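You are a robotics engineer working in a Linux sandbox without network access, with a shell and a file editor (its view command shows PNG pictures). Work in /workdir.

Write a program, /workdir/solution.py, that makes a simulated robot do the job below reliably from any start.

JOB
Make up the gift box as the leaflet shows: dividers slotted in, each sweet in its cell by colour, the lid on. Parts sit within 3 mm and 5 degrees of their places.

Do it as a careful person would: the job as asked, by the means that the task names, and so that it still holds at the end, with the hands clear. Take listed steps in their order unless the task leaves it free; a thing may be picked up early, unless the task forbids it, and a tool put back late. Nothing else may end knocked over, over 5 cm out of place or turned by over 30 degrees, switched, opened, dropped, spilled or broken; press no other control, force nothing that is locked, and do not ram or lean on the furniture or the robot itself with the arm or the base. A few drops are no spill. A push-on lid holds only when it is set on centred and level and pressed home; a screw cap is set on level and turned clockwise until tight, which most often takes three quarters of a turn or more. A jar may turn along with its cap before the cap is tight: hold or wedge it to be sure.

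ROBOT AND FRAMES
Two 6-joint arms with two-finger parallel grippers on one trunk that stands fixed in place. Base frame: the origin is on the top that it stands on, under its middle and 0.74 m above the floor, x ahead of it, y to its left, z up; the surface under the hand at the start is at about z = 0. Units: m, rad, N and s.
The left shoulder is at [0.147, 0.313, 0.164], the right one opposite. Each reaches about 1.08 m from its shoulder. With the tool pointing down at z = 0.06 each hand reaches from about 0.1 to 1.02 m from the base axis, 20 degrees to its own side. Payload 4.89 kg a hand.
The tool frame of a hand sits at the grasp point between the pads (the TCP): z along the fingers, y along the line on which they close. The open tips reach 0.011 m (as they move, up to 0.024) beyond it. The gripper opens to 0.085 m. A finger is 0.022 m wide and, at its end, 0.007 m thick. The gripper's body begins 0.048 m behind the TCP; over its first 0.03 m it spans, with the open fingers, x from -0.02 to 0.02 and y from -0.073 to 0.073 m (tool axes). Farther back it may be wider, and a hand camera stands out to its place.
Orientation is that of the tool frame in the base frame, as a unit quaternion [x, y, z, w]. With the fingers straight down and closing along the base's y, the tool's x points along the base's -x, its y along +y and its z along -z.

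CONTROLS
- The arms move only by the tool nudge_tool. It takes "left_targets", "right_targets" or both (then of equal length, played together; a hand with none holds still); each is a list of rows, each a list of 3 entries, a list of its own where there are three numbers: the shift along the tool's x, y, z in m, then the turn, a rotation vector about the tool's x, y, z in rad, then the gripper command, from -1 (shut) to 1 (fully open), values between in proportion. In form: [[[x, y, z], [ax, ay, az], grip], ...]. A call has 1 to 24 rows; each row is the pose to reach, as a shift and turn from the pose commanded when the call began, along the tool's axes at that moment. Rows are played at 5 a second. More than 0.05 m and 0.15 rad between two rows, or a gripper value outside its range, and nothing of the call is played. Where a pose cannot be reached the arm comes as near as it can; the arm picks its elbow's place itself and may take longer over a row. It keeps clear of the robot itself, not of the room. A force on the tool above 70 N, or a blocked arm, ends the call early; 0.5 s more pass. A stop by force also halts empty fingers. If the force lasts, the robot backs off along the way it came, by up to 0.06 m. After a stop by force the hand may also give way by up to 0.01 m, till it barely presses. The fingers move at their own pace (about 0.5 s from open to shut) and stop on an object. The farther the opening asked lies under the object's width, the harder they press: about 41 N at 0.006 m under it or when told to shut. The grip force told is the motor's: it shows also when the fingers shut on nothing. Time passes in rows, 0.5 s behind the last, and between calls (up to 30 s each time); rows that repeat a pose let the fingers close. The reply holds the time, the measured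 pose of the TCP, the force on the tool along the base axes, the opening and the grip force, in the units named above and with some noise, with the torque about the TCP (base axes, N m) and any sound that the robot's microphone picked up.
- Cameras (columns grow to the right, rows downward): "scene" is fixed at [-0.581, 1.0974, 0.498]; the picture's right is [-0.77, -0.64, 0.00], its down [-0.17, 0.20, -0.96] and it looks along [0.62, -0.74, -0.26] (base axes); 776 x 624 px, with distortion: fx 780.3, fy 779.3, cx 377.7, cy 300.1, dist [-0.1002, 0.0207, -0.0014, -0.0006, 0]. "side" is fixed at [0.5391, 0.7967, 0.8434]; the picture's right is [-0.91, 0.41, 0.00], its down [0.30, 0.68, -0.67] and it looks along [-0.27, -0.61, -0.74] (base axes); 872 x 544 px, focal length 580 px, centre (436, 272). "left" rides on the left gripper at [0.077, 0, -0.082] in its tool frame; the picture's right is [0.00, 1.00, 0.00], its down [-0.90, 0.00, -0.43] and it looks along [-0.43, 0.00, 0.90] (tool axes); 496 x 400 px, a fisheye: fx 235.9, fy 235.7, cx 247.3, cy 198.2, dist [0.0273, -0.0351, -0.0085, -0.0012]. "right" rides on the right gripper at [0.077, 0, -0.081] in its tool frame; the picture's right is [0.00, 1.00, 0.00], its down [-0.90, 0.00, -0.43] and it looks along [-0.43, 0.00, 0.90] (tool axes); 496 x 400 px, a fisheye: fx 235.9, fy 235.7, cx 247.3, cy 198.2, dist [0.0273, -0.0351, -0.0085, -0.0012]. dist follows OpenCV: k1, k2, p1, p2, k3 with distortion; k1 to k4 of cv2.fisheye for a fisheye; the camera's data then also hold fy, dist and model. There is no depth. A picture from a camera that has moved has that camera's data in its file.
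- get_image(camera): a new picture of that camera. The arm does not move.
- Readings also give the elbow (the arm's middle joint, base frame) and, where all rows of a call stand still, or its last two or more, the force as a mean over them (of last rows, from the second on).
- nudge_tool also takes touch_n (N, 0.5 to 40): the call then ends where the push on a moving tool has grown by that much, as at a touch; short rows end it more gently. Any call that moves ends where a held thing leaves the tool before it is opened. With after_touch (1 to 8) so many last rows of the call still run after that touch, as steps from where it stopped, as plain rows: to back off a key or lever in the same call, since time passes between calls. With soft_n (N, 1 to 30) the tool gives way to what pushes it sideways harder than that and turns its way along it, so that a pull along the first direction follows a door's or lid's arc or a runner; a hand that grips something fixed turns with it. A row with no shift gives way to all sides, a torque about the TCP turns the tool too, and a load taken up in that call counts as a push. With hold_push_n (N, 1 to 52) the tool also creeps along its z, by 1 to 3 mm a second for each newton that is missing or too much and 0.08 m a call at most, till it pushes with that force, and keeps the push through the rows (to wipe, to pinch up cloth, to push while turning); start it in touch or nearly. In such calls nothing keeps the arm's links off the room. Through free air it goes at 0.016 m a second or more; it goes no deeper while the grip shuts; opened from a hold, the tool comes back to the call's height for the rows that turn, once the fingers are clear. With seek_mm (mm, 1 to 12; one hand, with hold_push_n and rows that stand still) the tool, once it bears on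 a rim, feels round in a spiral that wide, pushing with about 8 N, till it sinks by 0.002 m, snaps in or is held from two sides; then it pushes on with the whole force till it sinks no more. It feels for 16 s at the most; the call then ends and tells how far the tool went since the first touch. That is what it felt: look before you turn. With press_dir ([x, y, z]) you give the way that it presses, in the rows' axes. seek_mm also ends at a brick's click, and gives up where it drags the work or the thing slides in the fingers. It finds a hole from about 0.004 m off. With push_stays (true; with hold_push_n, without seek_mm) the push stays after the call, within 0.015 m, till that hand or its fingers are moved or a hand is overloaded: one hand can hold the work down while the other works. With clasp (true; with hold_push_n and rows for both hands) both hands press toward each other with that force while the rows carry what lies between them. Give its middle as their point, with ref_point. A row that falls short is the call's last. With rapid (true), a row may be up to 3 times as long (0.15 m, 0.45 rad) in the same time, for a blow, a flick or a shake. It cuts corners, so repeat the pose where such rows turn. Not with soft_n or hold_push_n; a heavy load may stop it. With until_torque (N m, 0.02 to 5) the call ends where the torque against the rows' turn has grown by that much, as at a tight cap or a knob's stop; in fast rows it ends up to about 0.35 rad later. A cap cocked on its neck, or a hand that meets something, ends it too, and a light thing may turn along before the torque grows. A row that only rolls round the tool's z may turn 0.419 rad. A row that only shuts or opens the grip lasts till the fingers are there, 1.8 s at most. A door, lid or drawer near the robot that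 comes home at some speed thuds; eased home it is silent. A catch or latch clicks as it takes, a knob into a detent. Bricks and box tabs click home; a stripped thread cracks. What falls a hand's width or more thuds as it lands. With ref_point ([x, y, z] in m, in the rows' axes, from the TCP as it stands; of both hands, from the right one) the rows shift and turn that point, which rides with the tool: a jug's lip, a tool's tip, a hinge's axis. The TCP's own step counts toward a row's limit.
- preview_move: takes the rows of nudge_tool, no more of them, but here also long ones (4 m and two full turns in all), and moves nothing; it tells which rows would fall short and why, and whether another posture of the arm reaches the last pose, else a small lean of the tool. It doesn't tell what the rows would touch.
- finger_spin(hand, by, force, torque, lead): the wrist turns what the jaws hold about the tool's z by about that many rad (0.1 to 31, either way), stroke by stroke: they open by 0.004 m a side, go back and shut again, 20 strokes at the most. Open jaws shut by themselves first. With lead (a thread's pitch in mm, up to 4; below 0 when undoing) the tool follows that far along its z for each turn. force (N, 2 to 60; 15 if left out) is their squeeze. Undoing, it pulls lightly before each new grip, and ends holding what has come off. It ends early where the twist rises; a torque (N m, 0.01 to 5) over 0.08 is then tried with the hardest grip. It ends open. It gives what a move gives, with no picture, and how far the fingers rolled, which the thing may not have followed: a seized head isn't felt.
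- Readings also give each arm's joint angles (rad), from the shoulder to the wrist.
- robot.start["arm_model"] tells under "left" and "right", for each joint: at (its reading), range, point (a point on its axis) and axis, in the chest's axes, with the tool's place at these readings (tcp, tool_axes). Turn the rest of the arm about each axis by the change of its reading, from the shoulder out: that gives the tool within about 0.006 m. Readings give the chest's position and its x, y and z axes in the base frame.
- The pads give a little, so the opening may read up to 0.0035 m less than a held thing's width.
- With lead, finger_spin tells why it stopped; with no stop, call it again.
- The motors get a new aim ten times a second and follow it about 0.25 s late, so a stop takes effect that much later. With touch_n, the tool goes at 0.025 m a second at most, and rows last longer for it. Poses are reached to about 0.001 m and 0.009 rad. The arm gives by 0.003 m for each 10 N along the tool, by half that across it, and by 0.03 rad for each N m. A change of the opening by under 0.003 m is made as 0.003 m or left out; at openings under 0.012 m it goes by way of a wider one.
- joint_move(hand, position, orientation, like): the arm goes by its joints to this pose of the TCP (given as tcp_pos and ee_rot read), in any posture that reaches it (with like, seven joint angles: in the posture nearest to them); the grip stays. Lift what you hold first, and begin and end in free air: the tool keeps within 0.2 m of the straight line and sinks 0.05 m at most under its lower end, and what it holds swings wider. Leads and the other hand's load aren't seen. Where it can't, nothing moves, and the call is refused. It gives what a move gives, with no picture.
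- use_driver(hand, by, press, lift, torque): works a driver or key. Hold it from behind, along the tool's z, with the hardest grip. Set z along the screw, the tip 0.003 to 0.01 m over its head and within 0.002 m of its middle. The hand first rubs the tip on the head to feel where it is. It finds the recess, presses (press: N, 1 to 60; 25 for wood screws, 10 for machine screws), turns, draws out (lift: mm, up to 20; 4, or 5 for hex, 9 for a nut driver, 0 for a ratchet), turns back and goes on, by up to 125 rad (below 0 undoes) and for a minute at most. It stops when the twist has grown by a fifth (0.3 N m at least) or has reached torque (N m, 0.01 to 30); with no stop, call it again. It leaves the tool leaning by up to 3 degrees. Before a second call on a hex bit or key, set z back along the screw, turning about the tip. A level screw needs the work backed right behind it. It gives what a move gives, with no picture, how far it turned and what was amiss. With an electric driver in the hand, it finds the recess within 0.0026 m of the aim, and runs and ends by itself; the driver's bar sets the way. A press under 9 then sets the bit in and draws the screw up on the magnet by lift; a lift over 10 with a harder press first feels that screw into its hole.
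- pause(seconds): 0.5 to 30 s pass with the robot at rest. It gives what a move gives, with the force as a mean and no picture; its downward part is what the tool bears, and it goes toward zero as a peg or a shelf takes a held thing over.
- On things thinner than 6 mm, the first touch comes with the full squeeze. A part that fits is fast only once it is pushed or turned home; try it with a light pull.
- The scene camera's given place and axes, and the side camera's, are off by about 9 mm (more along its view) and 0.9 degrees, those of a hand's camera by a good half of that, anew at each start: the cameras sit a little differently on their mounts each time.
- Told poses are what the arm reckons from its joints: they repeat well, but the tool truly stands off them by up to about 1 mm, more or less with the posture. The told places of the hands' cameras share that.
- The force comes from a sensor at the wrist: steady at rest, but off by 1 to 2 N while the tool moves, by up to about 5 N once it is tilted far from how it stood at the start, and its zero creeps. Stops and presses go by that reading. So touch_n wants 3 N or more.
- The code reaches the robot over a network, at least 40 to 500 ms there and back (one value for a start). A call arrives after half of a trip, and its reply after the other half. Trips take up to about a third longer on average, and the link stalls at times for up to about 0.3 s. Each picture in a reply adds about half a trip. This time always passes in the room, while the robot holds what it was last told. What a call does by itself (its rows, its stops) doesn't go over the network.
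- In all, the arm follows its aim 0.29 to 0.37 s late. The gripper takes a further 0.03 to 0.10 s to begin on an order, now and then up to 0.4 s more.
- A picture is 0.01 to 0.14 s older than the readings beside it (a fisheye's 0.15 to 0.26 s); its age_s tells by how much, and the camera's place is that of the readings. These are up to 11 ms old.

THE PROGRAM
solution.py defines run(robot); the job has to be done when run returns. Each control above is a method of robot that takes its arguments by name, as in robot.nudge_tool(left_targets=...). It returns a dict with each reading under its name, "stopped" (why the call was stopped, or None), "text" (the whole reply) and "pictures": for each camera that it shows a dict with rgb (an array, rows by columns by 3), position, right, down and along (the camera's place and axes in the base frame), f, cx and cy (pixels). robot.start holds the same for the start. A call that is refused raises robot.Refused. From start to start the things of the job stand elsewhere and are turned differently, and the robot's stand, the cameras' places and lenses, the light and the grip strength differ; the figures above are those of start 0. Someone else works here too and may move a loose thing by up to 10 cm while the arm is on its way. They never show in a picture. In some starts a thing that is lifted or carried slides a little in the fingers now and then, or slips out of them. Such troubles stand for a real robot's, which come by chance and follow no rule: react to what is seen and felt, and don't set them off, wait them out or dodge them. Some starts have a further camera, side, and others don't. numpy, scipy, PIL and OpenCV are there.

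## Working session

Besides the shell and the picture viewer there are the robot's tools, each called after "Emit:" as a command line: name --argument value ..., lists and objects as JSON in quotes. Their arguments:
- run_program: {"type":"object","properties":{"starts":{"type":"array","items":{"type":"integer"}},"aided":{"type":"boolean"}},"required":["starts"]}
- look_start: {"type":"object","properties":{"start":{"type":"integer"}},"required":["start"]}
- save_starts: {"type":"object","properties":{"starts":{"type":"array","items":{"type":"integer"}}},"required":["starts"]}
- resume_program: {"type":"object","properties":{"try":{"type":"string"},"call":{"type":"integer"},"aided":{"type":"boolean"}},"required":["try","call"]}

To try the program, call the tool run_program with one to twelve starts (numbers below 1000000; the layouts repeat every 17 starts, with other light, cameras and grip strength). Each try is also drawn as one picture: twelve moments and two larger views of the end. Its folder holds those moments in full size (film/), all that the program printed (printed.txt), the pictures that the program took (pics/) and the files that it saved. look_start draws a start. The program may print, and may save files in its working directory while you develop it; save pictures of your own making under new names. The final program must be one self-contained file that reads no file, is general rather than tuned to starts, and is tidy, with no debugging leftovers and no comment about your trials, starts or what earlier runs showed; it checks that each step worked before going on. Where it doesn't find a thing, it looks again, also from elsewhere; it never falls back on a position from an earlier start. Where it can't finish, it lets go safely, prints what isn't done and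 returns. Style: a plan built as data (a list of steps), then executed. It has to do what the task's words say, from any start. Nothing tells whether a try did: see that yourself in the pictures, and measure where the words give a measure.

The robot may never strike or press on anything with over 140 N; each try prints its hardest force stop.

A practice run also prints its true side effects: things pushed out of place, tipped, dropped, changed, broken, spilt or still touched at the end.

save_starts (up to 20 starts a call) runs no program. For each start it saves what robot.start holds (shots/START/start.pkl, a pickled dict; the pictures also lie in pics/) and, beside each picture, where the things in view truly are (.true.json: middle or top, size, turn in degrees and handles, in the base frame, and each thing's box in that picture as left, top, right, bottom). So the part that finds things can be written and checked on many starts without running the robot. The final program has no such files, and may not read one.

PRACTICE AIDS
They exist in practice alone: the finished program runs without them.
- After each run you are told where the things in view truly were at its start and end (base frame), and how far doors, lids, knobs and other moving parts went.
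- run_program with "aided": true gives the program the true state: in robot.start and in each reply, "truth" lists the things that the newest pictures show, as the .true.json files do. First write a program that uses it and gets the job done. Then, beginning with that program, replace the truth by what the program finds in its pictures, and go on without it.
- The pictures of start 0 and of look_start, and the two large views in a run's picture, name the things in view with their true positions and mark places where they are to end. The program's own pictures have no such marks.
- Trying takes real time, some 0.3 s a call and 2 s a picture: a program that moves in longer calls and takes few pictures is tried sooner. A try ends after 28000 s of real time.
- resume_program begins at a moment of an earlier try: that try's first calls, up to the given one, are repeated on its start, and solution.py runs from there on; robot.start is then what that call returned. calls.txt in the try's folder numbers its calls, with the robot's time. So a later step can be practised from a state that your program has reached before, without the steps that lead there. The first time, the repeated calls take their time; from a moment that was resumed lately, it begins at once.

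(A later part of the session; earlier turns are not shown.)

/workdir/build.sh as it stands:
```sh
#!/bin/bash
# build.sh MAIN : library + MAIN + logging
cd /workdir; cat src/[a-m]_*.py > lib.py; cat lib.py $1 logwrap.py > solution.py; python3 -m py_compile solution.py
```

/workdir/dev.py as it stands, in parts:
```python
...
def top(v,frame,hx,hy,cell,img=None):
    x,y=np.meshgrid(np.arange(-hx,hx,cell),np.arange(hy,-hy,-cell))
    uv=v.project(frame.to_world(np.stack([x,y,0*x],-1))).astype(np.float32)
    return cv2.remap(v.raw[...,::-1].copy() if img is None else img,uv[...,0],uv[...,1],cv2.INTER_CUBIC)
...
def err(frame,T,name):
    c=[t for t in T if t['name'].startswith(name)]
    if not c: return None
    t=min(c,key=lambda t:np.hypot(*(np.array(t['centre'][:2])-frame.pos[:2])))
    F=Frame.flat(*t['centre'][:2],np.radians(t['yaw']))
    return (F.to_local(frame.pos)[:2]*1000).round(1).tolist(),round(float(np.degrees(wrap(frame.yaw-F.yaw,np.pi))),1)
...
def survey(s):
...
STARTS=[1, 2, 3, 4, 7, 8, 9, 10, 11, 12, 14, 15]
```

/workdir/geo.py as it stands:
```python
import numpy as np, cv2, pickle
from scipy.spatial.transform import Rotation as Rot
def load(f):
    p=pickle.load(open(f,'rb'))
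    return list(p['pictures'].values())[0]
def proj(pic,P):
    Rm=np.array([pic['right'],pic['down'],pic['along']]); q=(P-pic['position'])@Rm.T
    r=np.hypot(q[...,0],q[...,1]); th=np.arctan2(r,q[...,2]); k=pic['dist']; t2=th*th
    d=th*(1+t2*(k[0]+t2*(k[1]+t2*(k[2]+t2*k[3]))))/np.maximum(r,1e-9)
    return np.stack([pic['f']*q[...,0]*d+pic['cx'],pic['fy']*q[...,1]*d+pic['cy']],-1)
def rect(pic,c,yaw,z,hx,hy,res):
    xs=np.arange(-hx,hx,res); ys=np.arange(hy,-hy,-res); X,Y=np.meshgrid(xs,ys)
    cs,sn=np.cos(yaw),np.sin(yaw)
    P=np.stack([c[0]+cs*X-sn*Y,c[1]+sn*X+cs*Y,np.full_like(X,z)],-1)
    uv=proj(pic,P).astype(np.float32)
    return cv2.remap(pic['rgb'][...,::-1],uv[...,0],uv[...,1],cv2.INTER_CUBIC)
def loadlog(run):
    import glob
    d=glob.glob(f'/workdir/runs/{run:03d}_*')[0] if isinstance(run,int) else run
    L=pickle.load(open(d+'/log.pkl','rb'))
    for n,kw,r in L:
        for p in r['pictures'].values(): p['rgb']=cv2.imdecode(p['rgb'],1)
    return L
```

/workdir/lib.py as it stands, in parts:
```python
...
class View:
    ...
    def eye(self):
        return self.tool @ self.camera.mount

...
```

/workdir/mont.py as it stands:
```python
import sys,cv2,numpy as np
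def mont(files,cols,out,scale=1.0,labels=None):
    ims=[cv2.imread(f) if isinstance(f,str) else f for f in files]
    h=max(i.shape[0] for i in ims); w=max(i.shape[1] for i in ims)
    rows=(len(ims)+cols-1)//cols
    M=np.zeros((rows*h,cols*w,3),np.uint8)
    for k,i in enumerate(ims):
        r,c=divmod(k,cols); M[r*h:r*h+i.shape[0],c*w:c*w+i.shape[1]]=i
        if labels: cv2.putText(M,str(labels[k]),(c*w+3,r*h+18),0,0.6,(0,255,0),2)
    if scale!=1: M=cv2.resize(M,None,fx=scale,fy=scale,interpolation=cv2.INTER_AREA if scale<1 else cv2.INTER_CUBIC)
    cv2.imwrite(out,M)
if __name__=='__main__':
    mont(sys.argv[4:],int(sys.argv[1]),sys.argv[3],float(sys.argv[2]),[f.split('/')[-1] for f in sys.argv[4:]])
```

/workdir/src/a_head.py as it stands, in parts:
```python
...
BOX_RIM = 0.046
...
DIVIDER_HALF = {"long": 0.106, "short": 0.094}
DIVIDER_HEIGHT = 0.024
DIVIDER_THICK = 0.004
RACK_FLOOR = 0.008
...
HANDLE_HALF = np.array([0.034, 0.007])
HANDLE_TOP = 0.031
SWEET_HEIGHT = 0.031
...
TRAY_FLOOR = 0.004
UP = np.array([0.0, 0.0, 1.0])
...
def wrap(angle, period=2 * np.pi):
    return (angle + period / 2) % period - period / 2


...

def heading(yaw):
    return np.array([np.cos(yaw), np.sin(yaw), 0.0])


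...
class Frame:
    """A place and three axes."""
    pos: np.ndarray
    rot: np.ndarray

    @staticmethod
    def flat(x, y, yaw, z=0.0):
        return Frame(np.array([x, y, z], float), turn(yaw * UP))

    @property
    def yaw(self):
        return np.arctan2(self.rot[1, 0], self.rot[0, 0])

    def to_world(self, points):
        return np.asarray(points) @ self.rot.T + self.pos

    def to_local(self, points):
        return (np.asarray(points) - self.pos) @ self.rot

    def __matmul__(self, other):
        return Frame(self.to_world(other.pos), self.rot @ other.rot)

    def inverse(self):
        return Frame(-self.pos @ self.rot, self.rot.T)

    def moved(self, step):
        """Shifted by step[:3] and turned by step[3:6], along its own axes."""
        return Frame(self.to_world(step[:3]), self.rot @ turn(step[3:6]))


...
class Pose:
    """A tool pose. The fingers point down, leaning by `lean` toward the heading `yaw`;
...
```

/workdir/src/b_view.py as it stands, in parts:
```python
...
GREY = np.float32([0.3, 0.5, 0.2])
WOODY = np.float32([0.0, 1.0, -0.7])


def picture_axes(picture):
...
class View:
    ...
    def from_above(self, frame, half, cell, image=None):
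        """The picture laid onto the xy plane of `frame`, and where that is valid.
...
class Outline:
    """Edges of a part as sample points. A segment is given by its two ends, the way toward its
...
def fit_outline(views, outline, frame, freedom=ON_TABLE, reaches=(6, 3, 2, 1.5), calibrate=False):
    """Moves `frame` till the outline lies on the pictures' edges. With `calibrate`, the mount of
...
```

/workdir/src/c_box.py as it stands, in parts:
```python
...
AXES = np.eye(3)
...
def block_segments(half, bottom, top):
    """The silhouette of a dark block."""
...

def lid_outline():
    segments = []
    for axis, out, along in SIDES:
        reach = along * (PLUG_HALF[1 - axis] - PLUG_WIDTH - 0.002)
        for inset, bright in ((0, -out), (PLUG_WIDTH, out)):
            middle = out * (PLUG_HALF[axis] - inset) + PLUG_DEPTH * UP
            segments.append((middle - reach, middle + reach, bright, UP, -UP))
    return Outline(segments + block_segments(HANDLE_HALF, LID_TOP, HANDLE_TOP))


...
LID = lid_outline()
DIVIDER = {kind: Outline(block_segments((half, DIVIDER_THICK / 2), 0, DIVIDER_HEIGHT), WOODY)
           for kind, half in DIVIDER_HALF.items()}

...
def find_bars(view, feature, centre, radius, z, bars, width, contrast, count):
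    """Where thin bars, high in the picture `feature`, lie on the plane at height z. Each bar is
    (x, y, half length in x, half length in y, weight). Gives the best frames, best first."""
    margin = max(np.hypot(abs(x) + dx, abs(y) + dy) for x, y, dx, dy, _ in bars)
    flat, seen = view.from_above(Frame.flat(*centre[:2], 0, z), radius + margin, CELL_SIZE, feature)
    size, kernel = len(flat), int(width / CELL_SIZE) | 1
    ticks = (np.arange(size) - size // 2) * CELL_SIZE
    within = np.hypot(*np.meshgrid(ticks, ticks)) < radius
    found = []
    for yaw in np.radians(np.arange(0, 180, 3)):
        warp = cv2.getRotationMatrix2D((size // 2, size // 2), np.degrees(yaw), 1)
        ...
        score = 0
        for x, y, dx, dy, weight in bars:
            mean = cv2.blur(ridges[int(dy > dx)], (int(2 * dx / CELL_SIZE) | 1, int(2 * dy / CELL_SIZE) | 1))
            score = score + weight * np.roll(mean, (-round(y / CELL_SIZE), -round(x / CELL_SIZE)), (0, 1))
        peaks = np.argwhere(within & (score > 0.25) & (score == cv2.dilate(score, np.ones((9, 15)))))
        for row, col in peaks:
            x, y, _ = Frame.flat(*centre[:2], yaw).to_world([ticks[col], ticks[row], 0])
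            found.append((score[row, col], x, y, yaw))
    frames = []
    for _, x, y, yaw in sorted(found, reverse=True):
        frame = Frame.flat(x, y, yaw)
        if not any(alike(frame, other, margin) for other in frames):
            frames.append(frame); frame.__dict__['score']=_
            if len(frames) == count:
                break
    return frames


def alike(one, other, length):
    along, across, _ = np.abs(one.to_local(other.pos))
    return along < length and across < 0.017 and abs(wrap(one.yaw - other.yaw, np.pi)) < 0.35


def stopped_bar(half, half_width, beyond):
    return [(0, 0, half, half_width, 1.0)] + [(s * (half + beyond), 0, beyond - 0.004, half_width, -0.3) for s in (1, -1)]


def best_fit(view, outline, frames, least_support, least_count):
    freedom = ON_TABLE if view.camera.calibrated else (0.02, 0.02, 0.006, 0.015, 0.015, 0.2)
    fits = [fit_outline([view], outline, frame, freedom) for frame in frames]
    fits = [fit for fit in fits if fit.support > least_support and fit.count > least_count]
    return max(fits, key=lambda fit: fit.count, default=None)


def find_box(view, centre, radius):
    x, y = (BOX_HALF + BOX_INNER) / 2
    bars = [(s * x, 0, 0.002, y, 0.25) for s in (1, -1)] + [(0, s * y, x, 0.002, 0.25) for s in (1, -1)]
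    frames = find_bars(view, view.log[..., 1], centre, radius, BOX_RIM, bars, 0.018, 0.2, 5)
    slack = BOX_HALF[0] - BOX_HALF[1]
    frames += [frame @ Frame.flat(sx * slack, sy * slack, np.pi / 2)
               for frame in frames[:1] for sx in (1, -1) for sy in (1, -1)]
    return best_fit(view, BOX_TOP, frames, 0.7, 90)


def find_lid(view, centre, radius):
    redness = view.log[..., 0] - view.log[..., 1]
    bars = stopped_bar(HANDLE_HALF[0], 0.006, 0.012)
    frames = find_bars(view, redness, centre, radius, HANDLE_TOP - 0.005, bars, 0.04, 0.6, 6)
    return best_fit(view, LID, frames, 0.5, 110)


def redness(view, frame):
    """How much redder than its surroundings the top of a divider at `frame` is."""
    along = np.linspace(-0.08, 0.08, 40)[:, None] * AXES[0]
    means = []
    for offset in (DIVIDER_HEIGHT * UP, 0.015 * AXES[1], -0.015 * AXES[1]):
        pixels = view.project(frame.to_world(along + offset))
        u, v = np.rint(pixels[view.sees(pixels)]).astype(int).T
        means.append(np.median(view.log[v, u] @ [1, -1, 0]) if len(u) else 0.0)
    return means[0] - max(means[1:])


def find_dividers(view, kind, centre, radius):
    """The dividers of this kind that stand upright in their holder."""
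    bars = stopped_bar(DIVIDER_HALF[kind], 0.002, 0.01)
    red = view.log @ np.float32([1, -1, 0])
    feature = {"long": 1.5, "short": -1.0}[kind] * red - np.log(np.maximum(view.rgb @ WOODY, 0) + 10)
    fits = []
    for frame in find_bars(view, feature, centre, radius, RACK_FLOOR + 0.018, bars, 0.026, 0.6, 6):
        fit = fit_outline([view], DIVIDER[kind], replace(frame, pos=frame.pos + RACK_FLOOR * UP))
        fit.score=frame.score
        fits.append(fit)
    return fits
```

```bash
cd /workdir && python3 - <<'E'
from geo import *
import glob,json
L=loadlog(8)
# detailed force profile for the first and third divider
for i,(n,kw,r) in enumerate(L):
    if 36<=i<=72 and n!='get_image': print(i,np.array(r['right_tcp_pos'])*1000,r['right_wrist_force'],r['right_torque'],len(kw.get('right_targets',[])))
for s in range(17):
    T=[]
    for fn in glob.glob(f'shots/{s}/pics/*.true.json'):
        J=json.load(open(fn)); J=J if isinstance(J,list) else J['things']
        for t in J:
            if not any(u['name']==t['name'] and u['centre']==t['centre'] for u in T): T.append(t)
    f=lambda n:[(*t['centre'][:2],t['yaw']) for t in T if n in t['name']]
    m=np.array(f('mochi'))
    print(s,'box',f('wooden'),'long',f('long'),'short',f('short'),'lid',f('lid'),'leaf',f('leaflet'),'tray',m[:,:2].mean(0).round(3),len(m),'dmin',np.sort(np.hypot(m[:,0]-.06,m[:,1]-.42))[:4].round(2))
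E
```

```text
36 [339.5  79.4  81.3] [1.0, 0.8, -0.4] [-0.08, 0.13, 0.01] 3
38 [339.6  79.4  81.4] [0.9, 1.0, -0.6] [-0.1, 0.12, 0.02] 0
39 [339.3  79.3  80.1] [0.8, 0.9, 0.1] [-0.09, 0.1, 0.02] 3
40 [339.1  79.2  79.4] [0.5, 0.8, -0.1] [-0.1, 0.05, 0.02] 3
41 [339.4  79.3  78.1] [0.1, 0.6, -0.4] [-0.05, 0.01, 0.03] 3
42 [339.5  79.3  77.4] [0.8, 0.4, 0.3] [-0.06, 0.03, -0.02] 3
43 [339.4  79.2  77. ] [0.3, 0.0, 2.3] [-0.07, 0.02, -0.04] 3
44 [339.8  79.1  75.8] [1.2, 1.3, 2.7] [-0.12, 0.23, -0.03] 3
45 [340.1  79.3  75. ] [1.5, 1.3, 3.2] [-0.16, 0.3, -0.01] 3
47 [340.2  79.   73.9] [0.5, -0.3, 0.1] [-0.04, 0.02, 0.01] 14
48 [340.1  79.1  72.8] [0.0, 0.4, 0.0] [-0.04, -0.01, 0.01] 3
49 [340.   79.1  69.5] [0.5, 0.7, -0.4] [-0.08, 0.06, 0.02] 3
50 [340.2  78.9  68.2] [0.6, 0.4, -0.3] [-0.02, 0.08, 0.01] 3
51 [340.   79.   63.9] [0.1, 0.5, -0.2] [-0.04, -0.01, -0.02] 3
52 [340.   79.2  62.7] [0.3, 0.6, 0.1] [-0.07, 0.02, -0.01] 3
53 [339.9  79.2  58.9] [0.4, -0.3, 0.2] [0.05, 0.04, 0.02] 3
54 [340.   79.2  57.6] [0.4, 0.3, 0.5] [-0.02, 0.05, 0.01] 3
55 [339.8  79.2  53.6] [0.7, -0.1, 0.5] [0.02, 0.09, 0.02] 3
56 [339.8  79.2  53.7] [0.4, 0.2, 0.2] [-0.01, 0.05, 0.02] 3
57 [339.8  79.1  52.6] [1.1, -0.1, 0.3] [0.01, 0.14, 0.03] 3
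58 [339.9  79.1  51.6] [1.2, 0.1, 0.5] [-0.02, 0.16, 0.04] 3
59 [339.7  79.2  50.3] [1.1, 0.3, 0.1] [-0.03, 0.14, 0.04] 3
60 [340.   79.1  49.4] [1.2, 0.5, 0.0] [-0.05, 0.14, 0.02] 3
61 [339.9  79.2  48.2] [0.8, 1.1, 0.1] [-0.14, 0.1, 0.02] 3
62 [339.7  79.1  47.2] [0.6, 0.3, 0.2] [-0.03, 0.07, 0.03] 3
63 [339.7  79.   43.1] [0.5, 0.8, 0.3] [-0.08, 0.06, 0.02] 3
64 [339.7  79.1  42.1] [1.1, 0.4, -0.2] [-0.02, 0.12, 0.02] 3
65 [340.2  79.4  38.5] [1.6, 0.7, 1.2] [-0.07, 0.01, 0.01] 3
66 [340.1  79.4  38.2] [0.5, 0.6, 2.5] [-0.06, -0.1, 0.01] 3
67 [340.2  79.5  38.1] [0.1, 0.1, 5.6] [-0.11, -0.09, 0.02] 3
69 [340.2  79.4  38.1] [1.4, 0.7, 0.3] [-0.09, 0.17, 0.01] 3
70 [340.2  79.7  98. ] [0.3, 0.4, 0.2] [-0.05, 0.03, 0.0] 6
72 [ 137.8 -175.9   99.9] [1.0, 1.2, 0.4] [-0.16, 0.17, 0.01] 14
0 box [(0.345, 0.048, 8.0)] long [(0.138, -0.176, -95.0), (0.172, -0.178, -95.0)] short [(0.206, -0.181, -95.0), (0.24, -0.184, -95.0)] lid [(0.48, -0.245, 9.0)] leaf [(0.625, 0.159, -89.0)] tray [0.376 0.406] 9 dmin [0.24 0.25 0.26 0.32]
1 box [(0.362, 0.014, -4.0)] long [(0.156, -0.214, -127.0), (0.183, -0.234, -127.0)] short [(0.21, -0.254, -127.0), (0.238, -0.275, -127.0)] lid [(0.462, -0.342, 122.0)] leaf [] tray [0.286 0.324] 9 dmin [0.15 0.18 0.23 0.23]
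2 box [(0.325, 0.047, -84.0)] long [(0.062, -0.184, -77.0), (0.095, -0.177, -77.0)] short [(0.128, -0.169, -77.0), (0.161, -0.162, -77.0)] lid [(0.429, -0.294, 115.0)] leaf [] tray [0.318 0.344] 9 dmin [0.19 0.2  0.24 0.26]
3 box [(0.332, -0.114, -83.0)] long [(0.218, -0.401, -94.0), (0.252, -0.403, -94.0)] short [(0.286, -0.406, -94.0), (0.32, -0.408, -94.0)] lid [(0.491, -0.45, 89.0)] leaf [(0.592, -0.059, -85.0)] tray [0.255 0.206] 9 dmin [0.19 0.23 0.26 0.28]
4 box [(0.327, -0.093, -86.0)] long [(0.193, -0.391, -105.0), (0.226, -0.4, -105.0)] short [(0.259, -0.409, -105.0), (0.292, -0.418, -105.0)] lid [(0.564, -0.355, -173.0)] leaf [(0.589, 0.03, -90.0)] tray [0.293 0.187] 9 dmin [0.23 0.27 0.3  0.32]
5 box [(0.36, 0.01, -90.0)] long [(0.206, -0.213, -110.0), (0.238, -0.224, -110.0)] short [(0.27, -0.236, -110.0), (0.302, -0.247, -110.0)] lid [(0.499, -0.303, -110.0)] leaf [(0.611, 0.079, -88.0)] tray [0.334 0.308] 9 dmin [0.22 0.23 0.24 0.3 ]
6 box [(0.293, 0.046, 90.0)] long [(0.169, -0.218, -126.0), (0.197, -0.238, -126.0)] short [(0.224, -0.258, -126.0), (0.251, -0.279, -126.0)] lid [(0.479, -0.328, 67.0)] leaf [(0.569, 0.105, -88.0)] tray [0.322 0.32 ] 9 dmin [0.19 0.21 0.26 0.26]
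7 box [(0.294, 0.021, 33.0)] long [(0.181, -0.329, -61.0), (0.211, -0.312, -61.0)] short [(0.241, -0.296, -61.0), (0.27, -0.279, -61.0)] lid [(0.501, -0.306, -96.0)] leaf [(0.595, 0.12, -88.0)] tray [0.297 0.31 ] 9 dmin [0.16 0.2  0.24 0.25]
8 box [(0.357, -0.065, -88.0)] long [(0.268, -0.312, -86.0), (0.302, -0.31, -86.0)] short [(0.336, -0.308, -86.0), (0.37, -0.305, -86.0)] lid [(0.598, -0.417, 0.0)] leaf [(0.622, -0.069, -88.0)] tray [0.257 0.213] 9 dmin [0.18 0.24 0.24 0.29]
9 box [(0.352, -0.095, 91.0)] long [(0.211, -0.371, -57.0), (0.239, -0.353, -57.0)] short [(0.268, -0.334, -57.0), (0.297, -0.316, -57.0)] lid [(0.52, -0.396, -43.0)] leaf [(0.611, -0.011, -89.0)] tray [0.257 0.217] 9 dmin [0.18 0.24 0.24 0.28]
10 box [(0.288, 0.025, -173.0)] long [(0.184, -0.215, -108.0), (0.217, -0.226, -108.0)] short [(0.249, -0.236, -108.0), (0.281, -0.246, -108.0)] lid [(0.478, -0.356, 61.0)] leaf [(0.573, 0.111, -88.0)] tray [0.285 0.314] 9 dmin [0.14 0.2  0.21 0.25]
11 box [(0.276, -0.052, -167.0)] long [(0.243, -0.316, -76.0), (0.276, -0.308, -76.0)] short [(0.309, -0.3, -76.0), (0.342, -0.292, -76.0)] lid [(0.569, -0.293, 9.0)] leaf [(0.584, 0.081, -85.0)] tray [0.279 0.232] 9 dmin [0.19 0.23 0.25 0.29]
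12 box [(0.345, -0.125, 175.0)] long [(0.215, -0.398, -96.0), (0.249, -0.402, -96.0)] short [(0.283, -0.406, -96.0), (0.316, -0.409, -96.0)] lid [(0.512, -0.418, -61.0)] leaf [(0.594, -0.005, -94.0)] tray [0.323 0.214] 9 dmin [0.23 0.28 0.29 0.33]
13 box [(0.363, 0.009, -91.0)] long [(0.153, -0.254, -82.0), (0.187, -0.25, -82.0)] short [(0.221, -0.245, -82.0), (0.254, -0.24, -82.0)] lid [(0.45, -0.365, -47.0)] leaf [(0.599, 0.082, -89.0)] tray [0.297 0.257] 9 dmin [0.19 0.23 0.25 0.29]
14 box [(0.318, -0.104, -67.0)] long [(0.243, -0.397, -68.0), (0.274, -0.384, -68.0)] short [(0.306, -0.372, -68.0), (0.338, -0.359, -68.0)] lid [(0.55, -0.432, -135.0)] leaf [(0.607, -0.02, -88.0)] tray [0.291 0.215] 9 dmin [0.21 0.25 0.28 0.3 ]
15 box [(0.33, 0.005, -98.0)] long [(0.197, -0.277, -113.0), (0.228, -0.291, -113.0)] short [(0.259, -0.304, -113.0), (0.29, -0.318, -113.0)] lid [(0.471, -0.295, -81.0)] leaf [(0.582, 0.084, -92.0)] tray [0.289 0.325] 9 dmin [0.15 0.18 0.23 0.23]
16 box [(0.289, -0.004, -169.0)] long [(0.193, -0.279, -73.0), (0.225, -0.269, -73.0)] short [(0.258, -0.26, -73.0), (0.291, -0.25, -73.0)] lid [(0.539, -0.372, 109.0)] leaf [(0.614, 0.092, -91.0)] tray [0.342 0.328] 9 dmin [0.22 0.22 0.25 0.29]
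```

```bash
cd /workdir && cat > t.py <<'E'
from dev import *
# tray rim: compare rectified views at several heights from two camera places
W=survey(3); a,b=W[-2],W[-1]
T=np.array([t['centre'] for t in a.truth if 'mochi' in t['name']]); c=T.mean(0)
e=T[np.argsort(np.hypot(*(T-c)[:,:2].T))[1]]-c; yaw=wrap(np.arctan2(e[1],e[0]),np.pi/2); print(c,yaw,a.eye.pos,b.eye.pos)
ims=[]
for z in (0.004,0.012,0.02):
    F=Frame.flat(*c[:2],yaw,z)
    A=top(a,F,0.14,0.14,0.0005); B=top(b,F,0.14,0.14,0.0005)
    im=np.stack([A.mean(2),B.mean(2),B.mean(2)],-1).astype(np.uint8)
    for k in range(0,560,20): cv2.line(im,(k,275),(k,285),(0,255,255),1); cv2.line(im,(275,k),(285,k),(0,255,255),1)
    ims.append(im)
mont(ims,3,'v/a.png')
E
python3 t.py
```

```text
[0.25533333 0.20644444 0.02      ] -0.3535084841464782 [0.2662127  0.20526626 0.25124389] [0.22419211 0.11032675 0.16292958]
```

View /workdir/v/a.png

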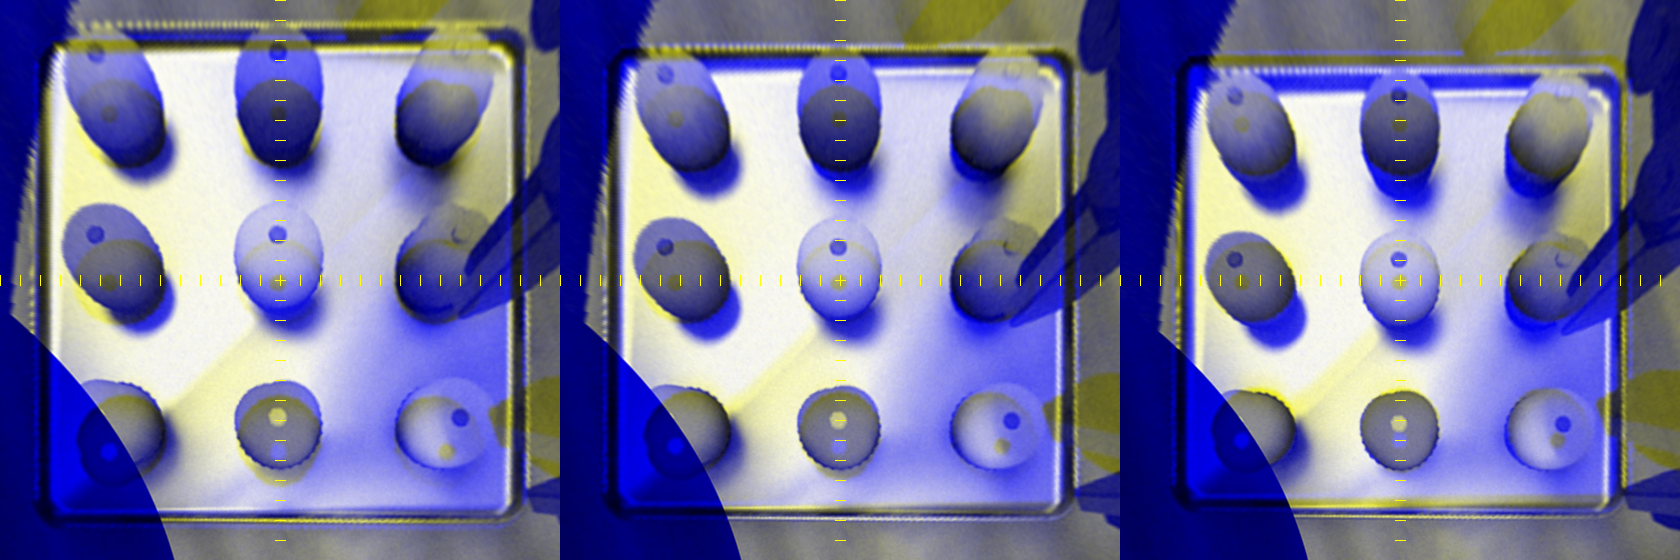

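```bash
cd /workdir && python3 - <<'E'
import re
p='src/a_head.py'; s=open(p).read()
s=s.replace('''    @property
    def frame(self):
        rot =''','''    @staticmethod
    def of(frame, rough_yaw):
        closing, fingers = frame.rot[:, 1], frame.rot[:, 2]
        yaw = rough_yaw + wrap(np.arctan2(-closing[0], closing[1]) - rough_yaw)
        return Pose(frame.pos, yaw, np.arctan2(fingers @ heading(yaw), -fingers[2]))

    @property
    def frame(self):
        rot =''')
s=s.replace('''def heading(yaw):''','''def apart(one, other):
    """The distance of two points, seen from above."""
    return float(np.hypot(one[0] - other[0], one[1] - other[1]))


def heading(yaw):''')
s=s.replace('''    def to_world(self, points):''','''    def facing(self, yaw):
        """The same place of a part that looks alike from both ends, with its x nearest to that yaw."""
        return self if np.cos(self.yaw - yaw) > 0 else self @ Frame.flat(0, 0, np.pi)

    def to_world(self, points):''')
open(p,'w').write(s)

p='src/c_box.py'; s=open(p).read()
s=s.replace('''def lid_outline():''','''def divider_outline(half):
    segments = block_segments((half, DIVIDER_THICK / 2), 0, DIVIDER_HEIGHT)
    for end in (AXES[0], -AXES[0]):
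        for face in (AXES[1], -AXES[1]):
            foot = end * half + face * DIVIDER_THICK / 2
            segments.append((foot + 0.003 * UP, foot + (DIVIDER_HEIGHT - 0.003) * UP, end, face, end))
    return Outline(segments, WOODY)


def lid_outline():''')
s=s.replace('''DIVIDER = {kind: Outline(block_segments((half, DIVIDER_THICK / 2), 0, DIVIDER_HEIGHT), WOODY)
           for kind, half in DIVIDER_HALF.items()}''','''DIVIDER = {kind: divider_outline(half) for kind, half in DIVIDER_HALF.items()}''')
s=s.replace("Gives the best frames, best first.","Gives scores and frames, best first.")
s=s.replace('''    frames = []
    for _, x, y, yaw in sorted(found, reverse=True):
        frame = Frame.flat(x, y, yaw)
        if not any(alike(frame, other, margin) for other in frames):
            frames.append(frame); frame.__dict__['score']=_
            if len(frames) == count:
                break
    return frames
''','''    best = []
    for score, x, y, yaw in sorted(found, reverse=True):
        frame = Frame.flat(x, y, yaw)
        if not any(alike(frame, other, margin) for _, other in best):
            best.append((score, frame))
            if len(best) == count:
                break
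    return best
''')
s=s.replace("frames = find_bars(view, view.log[..., 1], centre, radius, BOX_RIM, bars, 0.018, 0.2, 5)","frames = [frame for _, frame in find_bars(view, view.log[..., 1], centre, radius, BOX_RIM, bars, 0.018, 0.2, 5)]")
s=s.replace('''    redness = view.log[..., 0] - view.log[..., 1]
    bars = stopped_bar(HANDLE_HALF[0], 0.006, 0.012)
    frames = find_bars(view, redness, centre, radius, HANDLE_TOP - 0.005, bars, 0.04, 0.6, 6)
    return best_fit(view, LID, frames, 0.5, 110)''','''    bars = stopped_bar(HANDLE_HALF[0], 0.006, 0.012)
    handles = find_bars(view, view.log @ RED, centre, radius, HANDLE_TOP - 0.005, bars, 0.04, 0.6, 6)
    return best_fit(view, LID, [frame for _, frame in handles], 0.5, 110)''')
s=s.replace("view.log[v, u] @ [1, -1, 0]","view.log[v, u] @ RED")
s=s[:s.index('def find_dividers')]+'''def find_dividers(view, kind, centre, radius):
    """Scores and frames of the dividers of this kind that stand upright in their holder."""
    bars = stopped_bar(DIVIDER_HALF[kind], 0.002, 0.01)
    feature = {"long": 1.5, "short": -1.0}[kind] * view.log @ RED - np.log(np.maximum(view.rgb @ WOODY, 0) + 10)
    found = []
    for score, frame in find_bars(view, feature, centre, radius, RACK_FLOOR + 0.018, bars, 0.026, 0.6, 6):
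        fit = fit_outline([view], DIVIDER[kind], replace(frame, pos=frame.pos + RACK_FLOOR * UP))
        if score > 0.4 and fit.support > 0.6 and (redness(view, fit.frame) > 0.1) == (kind == "long"):
            found.append((score, fit.frame))
    return found
'''
open(p,'w').write(s)
p='src/b_view.py'; s=open(p).read()
s=s.replace("WOODY = np.float32([0.0, 1.0, -0.7])\n","WOODY = np.float32([0.0, 1.0, -0.7])\nRED = np.float32([1.0, -1.0, 0.0])\n")
open(p,'w').write(s)
E
cat > src/d_sweets.py <<'E'


# Each sweet has a dot on its top. Per colour, in log colour: the dot against the dough,
# the least cosine to that which still counts, and the dough's red and blue against its green.
SWEET_LOOKS = {"pink": ((0.02, 0.28, -0.42), 0.88, (0.44, 0.09)),
               "green": ((-0.41, -0.78, -0.42), 0.95, (-0.2, -0.68)),
               "purple": ((0.38, 0.62, 0.23), 0.9, (0.3, 0.43)),
               "white": ((-0.18, -0.98, -1.03), 0.975, (0.02, -0.04)),
               "yellow": ((-0.48, -0.24, -0.11), 0.78, (0.14, -0.98))}
CHROMA = np.float32([[1, 0], [-1, -1], [0, 1]])


@dataclass(eq=False)
class Sweet:
    colour: str
    top: np.ndarray
    contrast: float


def ring_of(image, radius):
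    angles = np.arange(8) * np.pi / 4
    return np.array([np.roll(image, (round(radius * np.sin(a)), round(radius * np.cos(a))), (0, 1)) for a in angles])


def dot_middle(view, rough, way):
    flat, _ = view.from_above(Frame.flat(*rough[:2], 0, rough[2]), 0.0065, 0.00025, view.log)
    ticks = (np.arange(len(flat)) - len(flat) // 2) * 0.00025
    x, y = np.meshgrid(ticks, ticks)
    level, reach = flat @ way, np.hypot(x, y)
    low, high = np.median(level[reach > 0.006]), np.median(level[reach < 0.002])
    weight = np.clip(3 * (level - low) / max(high - low, 0.05) - 1, 0, 1) * (reach < 0.006) + 1e-6
    return rough + np.array([(weight * x).sum(), (weight * y).sum(), 0]) / weight.sum()


def find_sweets(view, centre, radius, z):
    """The upright sweets whose tops are at about height z, the clearest first."""
    plane = Frame.flat(*centre[:2], 0, z)
    flat, seen = view.from_above(plane, radius + 0.015, 0.001, view.log)
    flat = cv2.blur(flat, (3, 3))
    seen = cv2.erode(seen.astype(np.uint8), np.ones((11, 11))) > 0
    near = ring_of(flat, 7)
    dough = np.median(near, 0)
    chroma = dough @ CHROMA
    even = np.sort(np.linalg.norm(ring_of(flat, 12) @ CHROMA - chroma, axis=-1), 0)[4] < 0.2
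    off_tint = np.array([np.linalg.norm(chroma - tint, axis=-1) for _, _, tint in SWEET_LOOKS.values()])
    tinted = off_tint < np.minimum(off_tint.min(0) + 0.15, 0.45)
    found = []
    for k, (colour, (mark, least, _)) in enumerate(SWEET_LOOKS.items()):
        way = np.float32(mark / np.dot(mark, mark))
        contrast = flat @ way - (near @ way).max(0)
        peaks = (contrast > 0.3) & (contrast == cv2.dilate(contrast, np.ones((11, 11))))
        for row, col in np.argwhere(peaks & seen & even & tinted[k]):
            change = flat[row, col] - dough[row, col]
            rough = plane.to_world([(col - len(flat) // 2) * 0.001, (row - len(flat) // 2) * 0.001, 0])
            if change @ way > least * np.linalg.norm(change) * np.linalg.norm(way) and apart(rough, centre) < radius:
                found.append(Sweet(colour, dot_middle(view, rough, way), contrast[row, col]))
    sweets = []
    for sweet in sorted(found, key=lambda sweet: -sweet.contrast):
        if all(apart(sweet.top, other.top) > 0.03 for other in sweets):
            sweets.append(sweet)
    return sweets
E
./build.sh exp.py; cat > t.py <<'E'
from dev import *
E=[];fp=0
for s in STARTS:
    W=survey(s)
    for k in (-4,-2,-1):
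        v=W[k]; T=[t for t in v.truth if 'mochi' in t['name']]
        F=find_sweets(v,(0.33,0.3),0.28,TRAY_FLOOR+SWEET_HEIGHT); n=0
        for f in F:
            d=[apart(t['centre'],f.top) for t in T]; j=int(np.argmin(d))
            if d[j]<0.006 and T[j]['name'].startswith(f.colour): E.append((k,*(f.top[:2]-T[j]['centre'][:2])*1000,apart(v.eye.pos,f.top))); n+=1
            else: print('false',s,k,f)
    # dividers
    for kind in ('long','short'):
        c=[]
        for k in (5,6): c+=find_dividers(W[k],kind,(0.23,-0.28),0.25)
        c.sort(key=lambda x:-x[0]); print(s,kind,[(round(float(a),2),err(f,W[5].truth+W[6].truth,kind)) for a,f in c[:4]])
E=np.array(E)
for k in (-4,-2,-1): e=E[E[:,0]==k]; print(k,len(e),e[:,1:3].mean(0),e[:,1:3].std(0))
E
python3 t.py
```

```text
1 long [(0.89, ([1.1, 0.4], 0.7)), (0.88, ([0.5, -0.5], 0.8)), (0.76, ([-0.0, -0.3], 0.7))]
1 short [(0.8, ([0.5, 0.7], 0.8)), (0.78, ([0.2, -0.4], 0.8)), (0.45, ([0.3, -0.4], 0.7)), (0.43, ([-0.1, 0.6], 0.5))]
2 long [(0.89, ([-0.1, -0.8], -0.0)), (0.84, ([1.6, -0.8], -0.3)), (0.59, ([-105.8, 168.4], -6.2))]
2 short [(0.72, ([0.1, -0.4], -0.2)), (0.7, ([-0.8, -0.2], -0.1)), (0.62, ([0.9, -1.0], -0.1)), (0.52, ([0.4, -0.8], -0.0))]
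3 long [(0.92, ([1.5, 1.2], 0.4)), (0.76, ([1.1, 0.9], 0.4)), (0.61, ([-290.9, 0.2], 11.0)), (0.51, ([2.4, 1.1], 0.5))]
3 short [(0.67, ([1.1, 1.1], 0.6)), (0.51, ([0.8, 1.3], 0.5)), (0.48, ([0.6, 0.7], 0.4))]
4 long [(0.94, ([-0.1, 0.3], -0.2)), (0.83, ([-0.3, -0.1], -0.2)), (0.62, ([1.8, 0.1], -0.2)), (0.62, ([-320.0, 42.7], 19.0))]
4 short [(0.7, ([1.5, -0.4], -0.2)), (0.59, ([-0.5, -0.4], -0.2)), (0.53, ([1.3, 0.1], -0.2)), (0.44, ([-0.2, -0.5], -0.2))]
7 long [(0.92, ([1.0, -0.5], 0.1)), (0.92, ([0.9, 0.4], 0.1)), (0.79, ([0.7, 0.3], 0.2)), (0.66, ([0.8, 0.3], 0.4))]
7 short [(0.59, ([0.8, -0.7], 0.2)), (0.43, ([1.3, -0.2], 0.3)), (0.41, ([64.0, 113.6], -34.7))]
8 long [(0.79, ([-0.0, -0.2], -0.2)), (0.76, ([-0.8, -0.5], -0.2)), (0.59, ([-261.7, -67.1], -2.5)), (0.49, ([-1.6, -0.2], -0.2))]
8 short [(0.71, ([1.0, -0.3], 0.0)), (0.65, ([0.6, -0.2], -0.0)), (0.47, ([-0.8, -0.6], -0.2))]
9 long [(0.94, ([-0.2, -0.6], -0.2)), (0.85, ([-0.2, -0.9], 0.0)), (0.85, ([0.3, -0.1], -0.3)), (0.72, ([-0.4, 1.3], -0.2))]
9 short [(0.57, ([0.5, -0.8], -0.1)), (0.53, ([-0.7, -0.7], -0.4)), (0.5, ([-0.8, -0.8], -0.2)), (0.41, ([-0.3, -1.0], -0.1))]
false 10 -1 Sweet(colour='yellow', top=array([0.38146286, 0.0395743 , 0.035     ]), contrast=np.float32(0.32944298))
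10 long [(0.94, ([0.4, -0.2], 0.6)), (0.93, ([0.8, 1.1], 0.7)), (0.8, ([0.3, 0.6], 0.6)), (0.55, ([-0.4, -0.0], 0.4))]
10 short [(0.73, ([0.3, 0.2], 0.6)), (0.56, ([1.0, 0.4], 0.6)), (0.48, ([0.8, 1.0], 0.4))]
false 11 -2 Sweet(colour='green', top=array([0.15996413, 0.30867981, 0.035     ]), contrast=np.float32(0.59775305))
false 11 -2 Sweet(colour='white', top=array([0.33293355, 0.25357904, 0.035     ]), contrast=np.float32(0.30772924))
11 long [(0.9, ([1.5, -0.7], 0.5)), (0.67, ([1.1, -0.8], 0.6)), (0.58, ([25.7, 0.5], 0.5)), (0.54, ([-249.9, -11.0], -0.1))]
11 short [(0.63, ([-0.4, 0.4], 0.6)), (0.55, ([-0.7, 0.5], 0.5))]
12 long [(0.89, ([1.8, 0.5], 0.1)), (0.79, ([0.8, 0.2], 0.2)), (0.54, ([-278.0, -6.4], 1.8)), (0.44, ([2.8, 1.1], 0.3))]
12 short [(0.67, ([0.8, 1.7], 0.2)), (0.5, ([1.0, 1.0], 0.1)), (0.48, ([0.6, 0.0], 0.1)), (0.42, ([-108.8, 132.4], -54.6))]
14 long [(0.92, ([0.8, 0.2], -0.4)), (0.81, ([1.0, 0.4], -0.3)), (0.68, ([0.1, 1.0], -0.3)), (0.57, ([-270.0, 162.7], 2.1))]
14 short [(0.52, ([1.1, 0.4], -0.3)), (0.45, ([0.3, 0.2], -0.7)), (0.44, ([0.2, 0.3], -0.2)), (0.43, ([-24.5, 0.4], 0.2))]
false 15 -4 Sweet(colour='yellow', top=array([0.41954837, 0.04241906, 0.035     ]), contrast=np.float32(0.6468849))
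false 15 -2 Sweet(colour='yellow', top=array([0.41617914, 0.05099059, 0.035     ]), contrast=np.float32(0.8224497))
false 15 -1 Sweet(colour='yellow', top=array([0.4065748 , 0.06016184, 0.035     ]), contrast=np.float32(0.84237957))
15 long [(0.95, ([2.0, 0.8], 0.1)), (0.93, ([1.1, 0.5], 0.2)), (0.66, ([0.7, 0.9], -0.1))]
15 short [(0.65, ([0.8, 0.7], 0.2)), (0.56, ([0.2, 1.3], 0.0)), (0.48, ([0.4, 0.8], -0.1))]
-4 99 [ 0.11640657 -0.11084802] [0.58669734 0.54933543]
-2 91 [-0.00180548 -0.32211494] [0.59902215 0.6063026 ]
-1 71 [-0.33983376 -0.5532022 ] [0.72188434 0.61201577]
```

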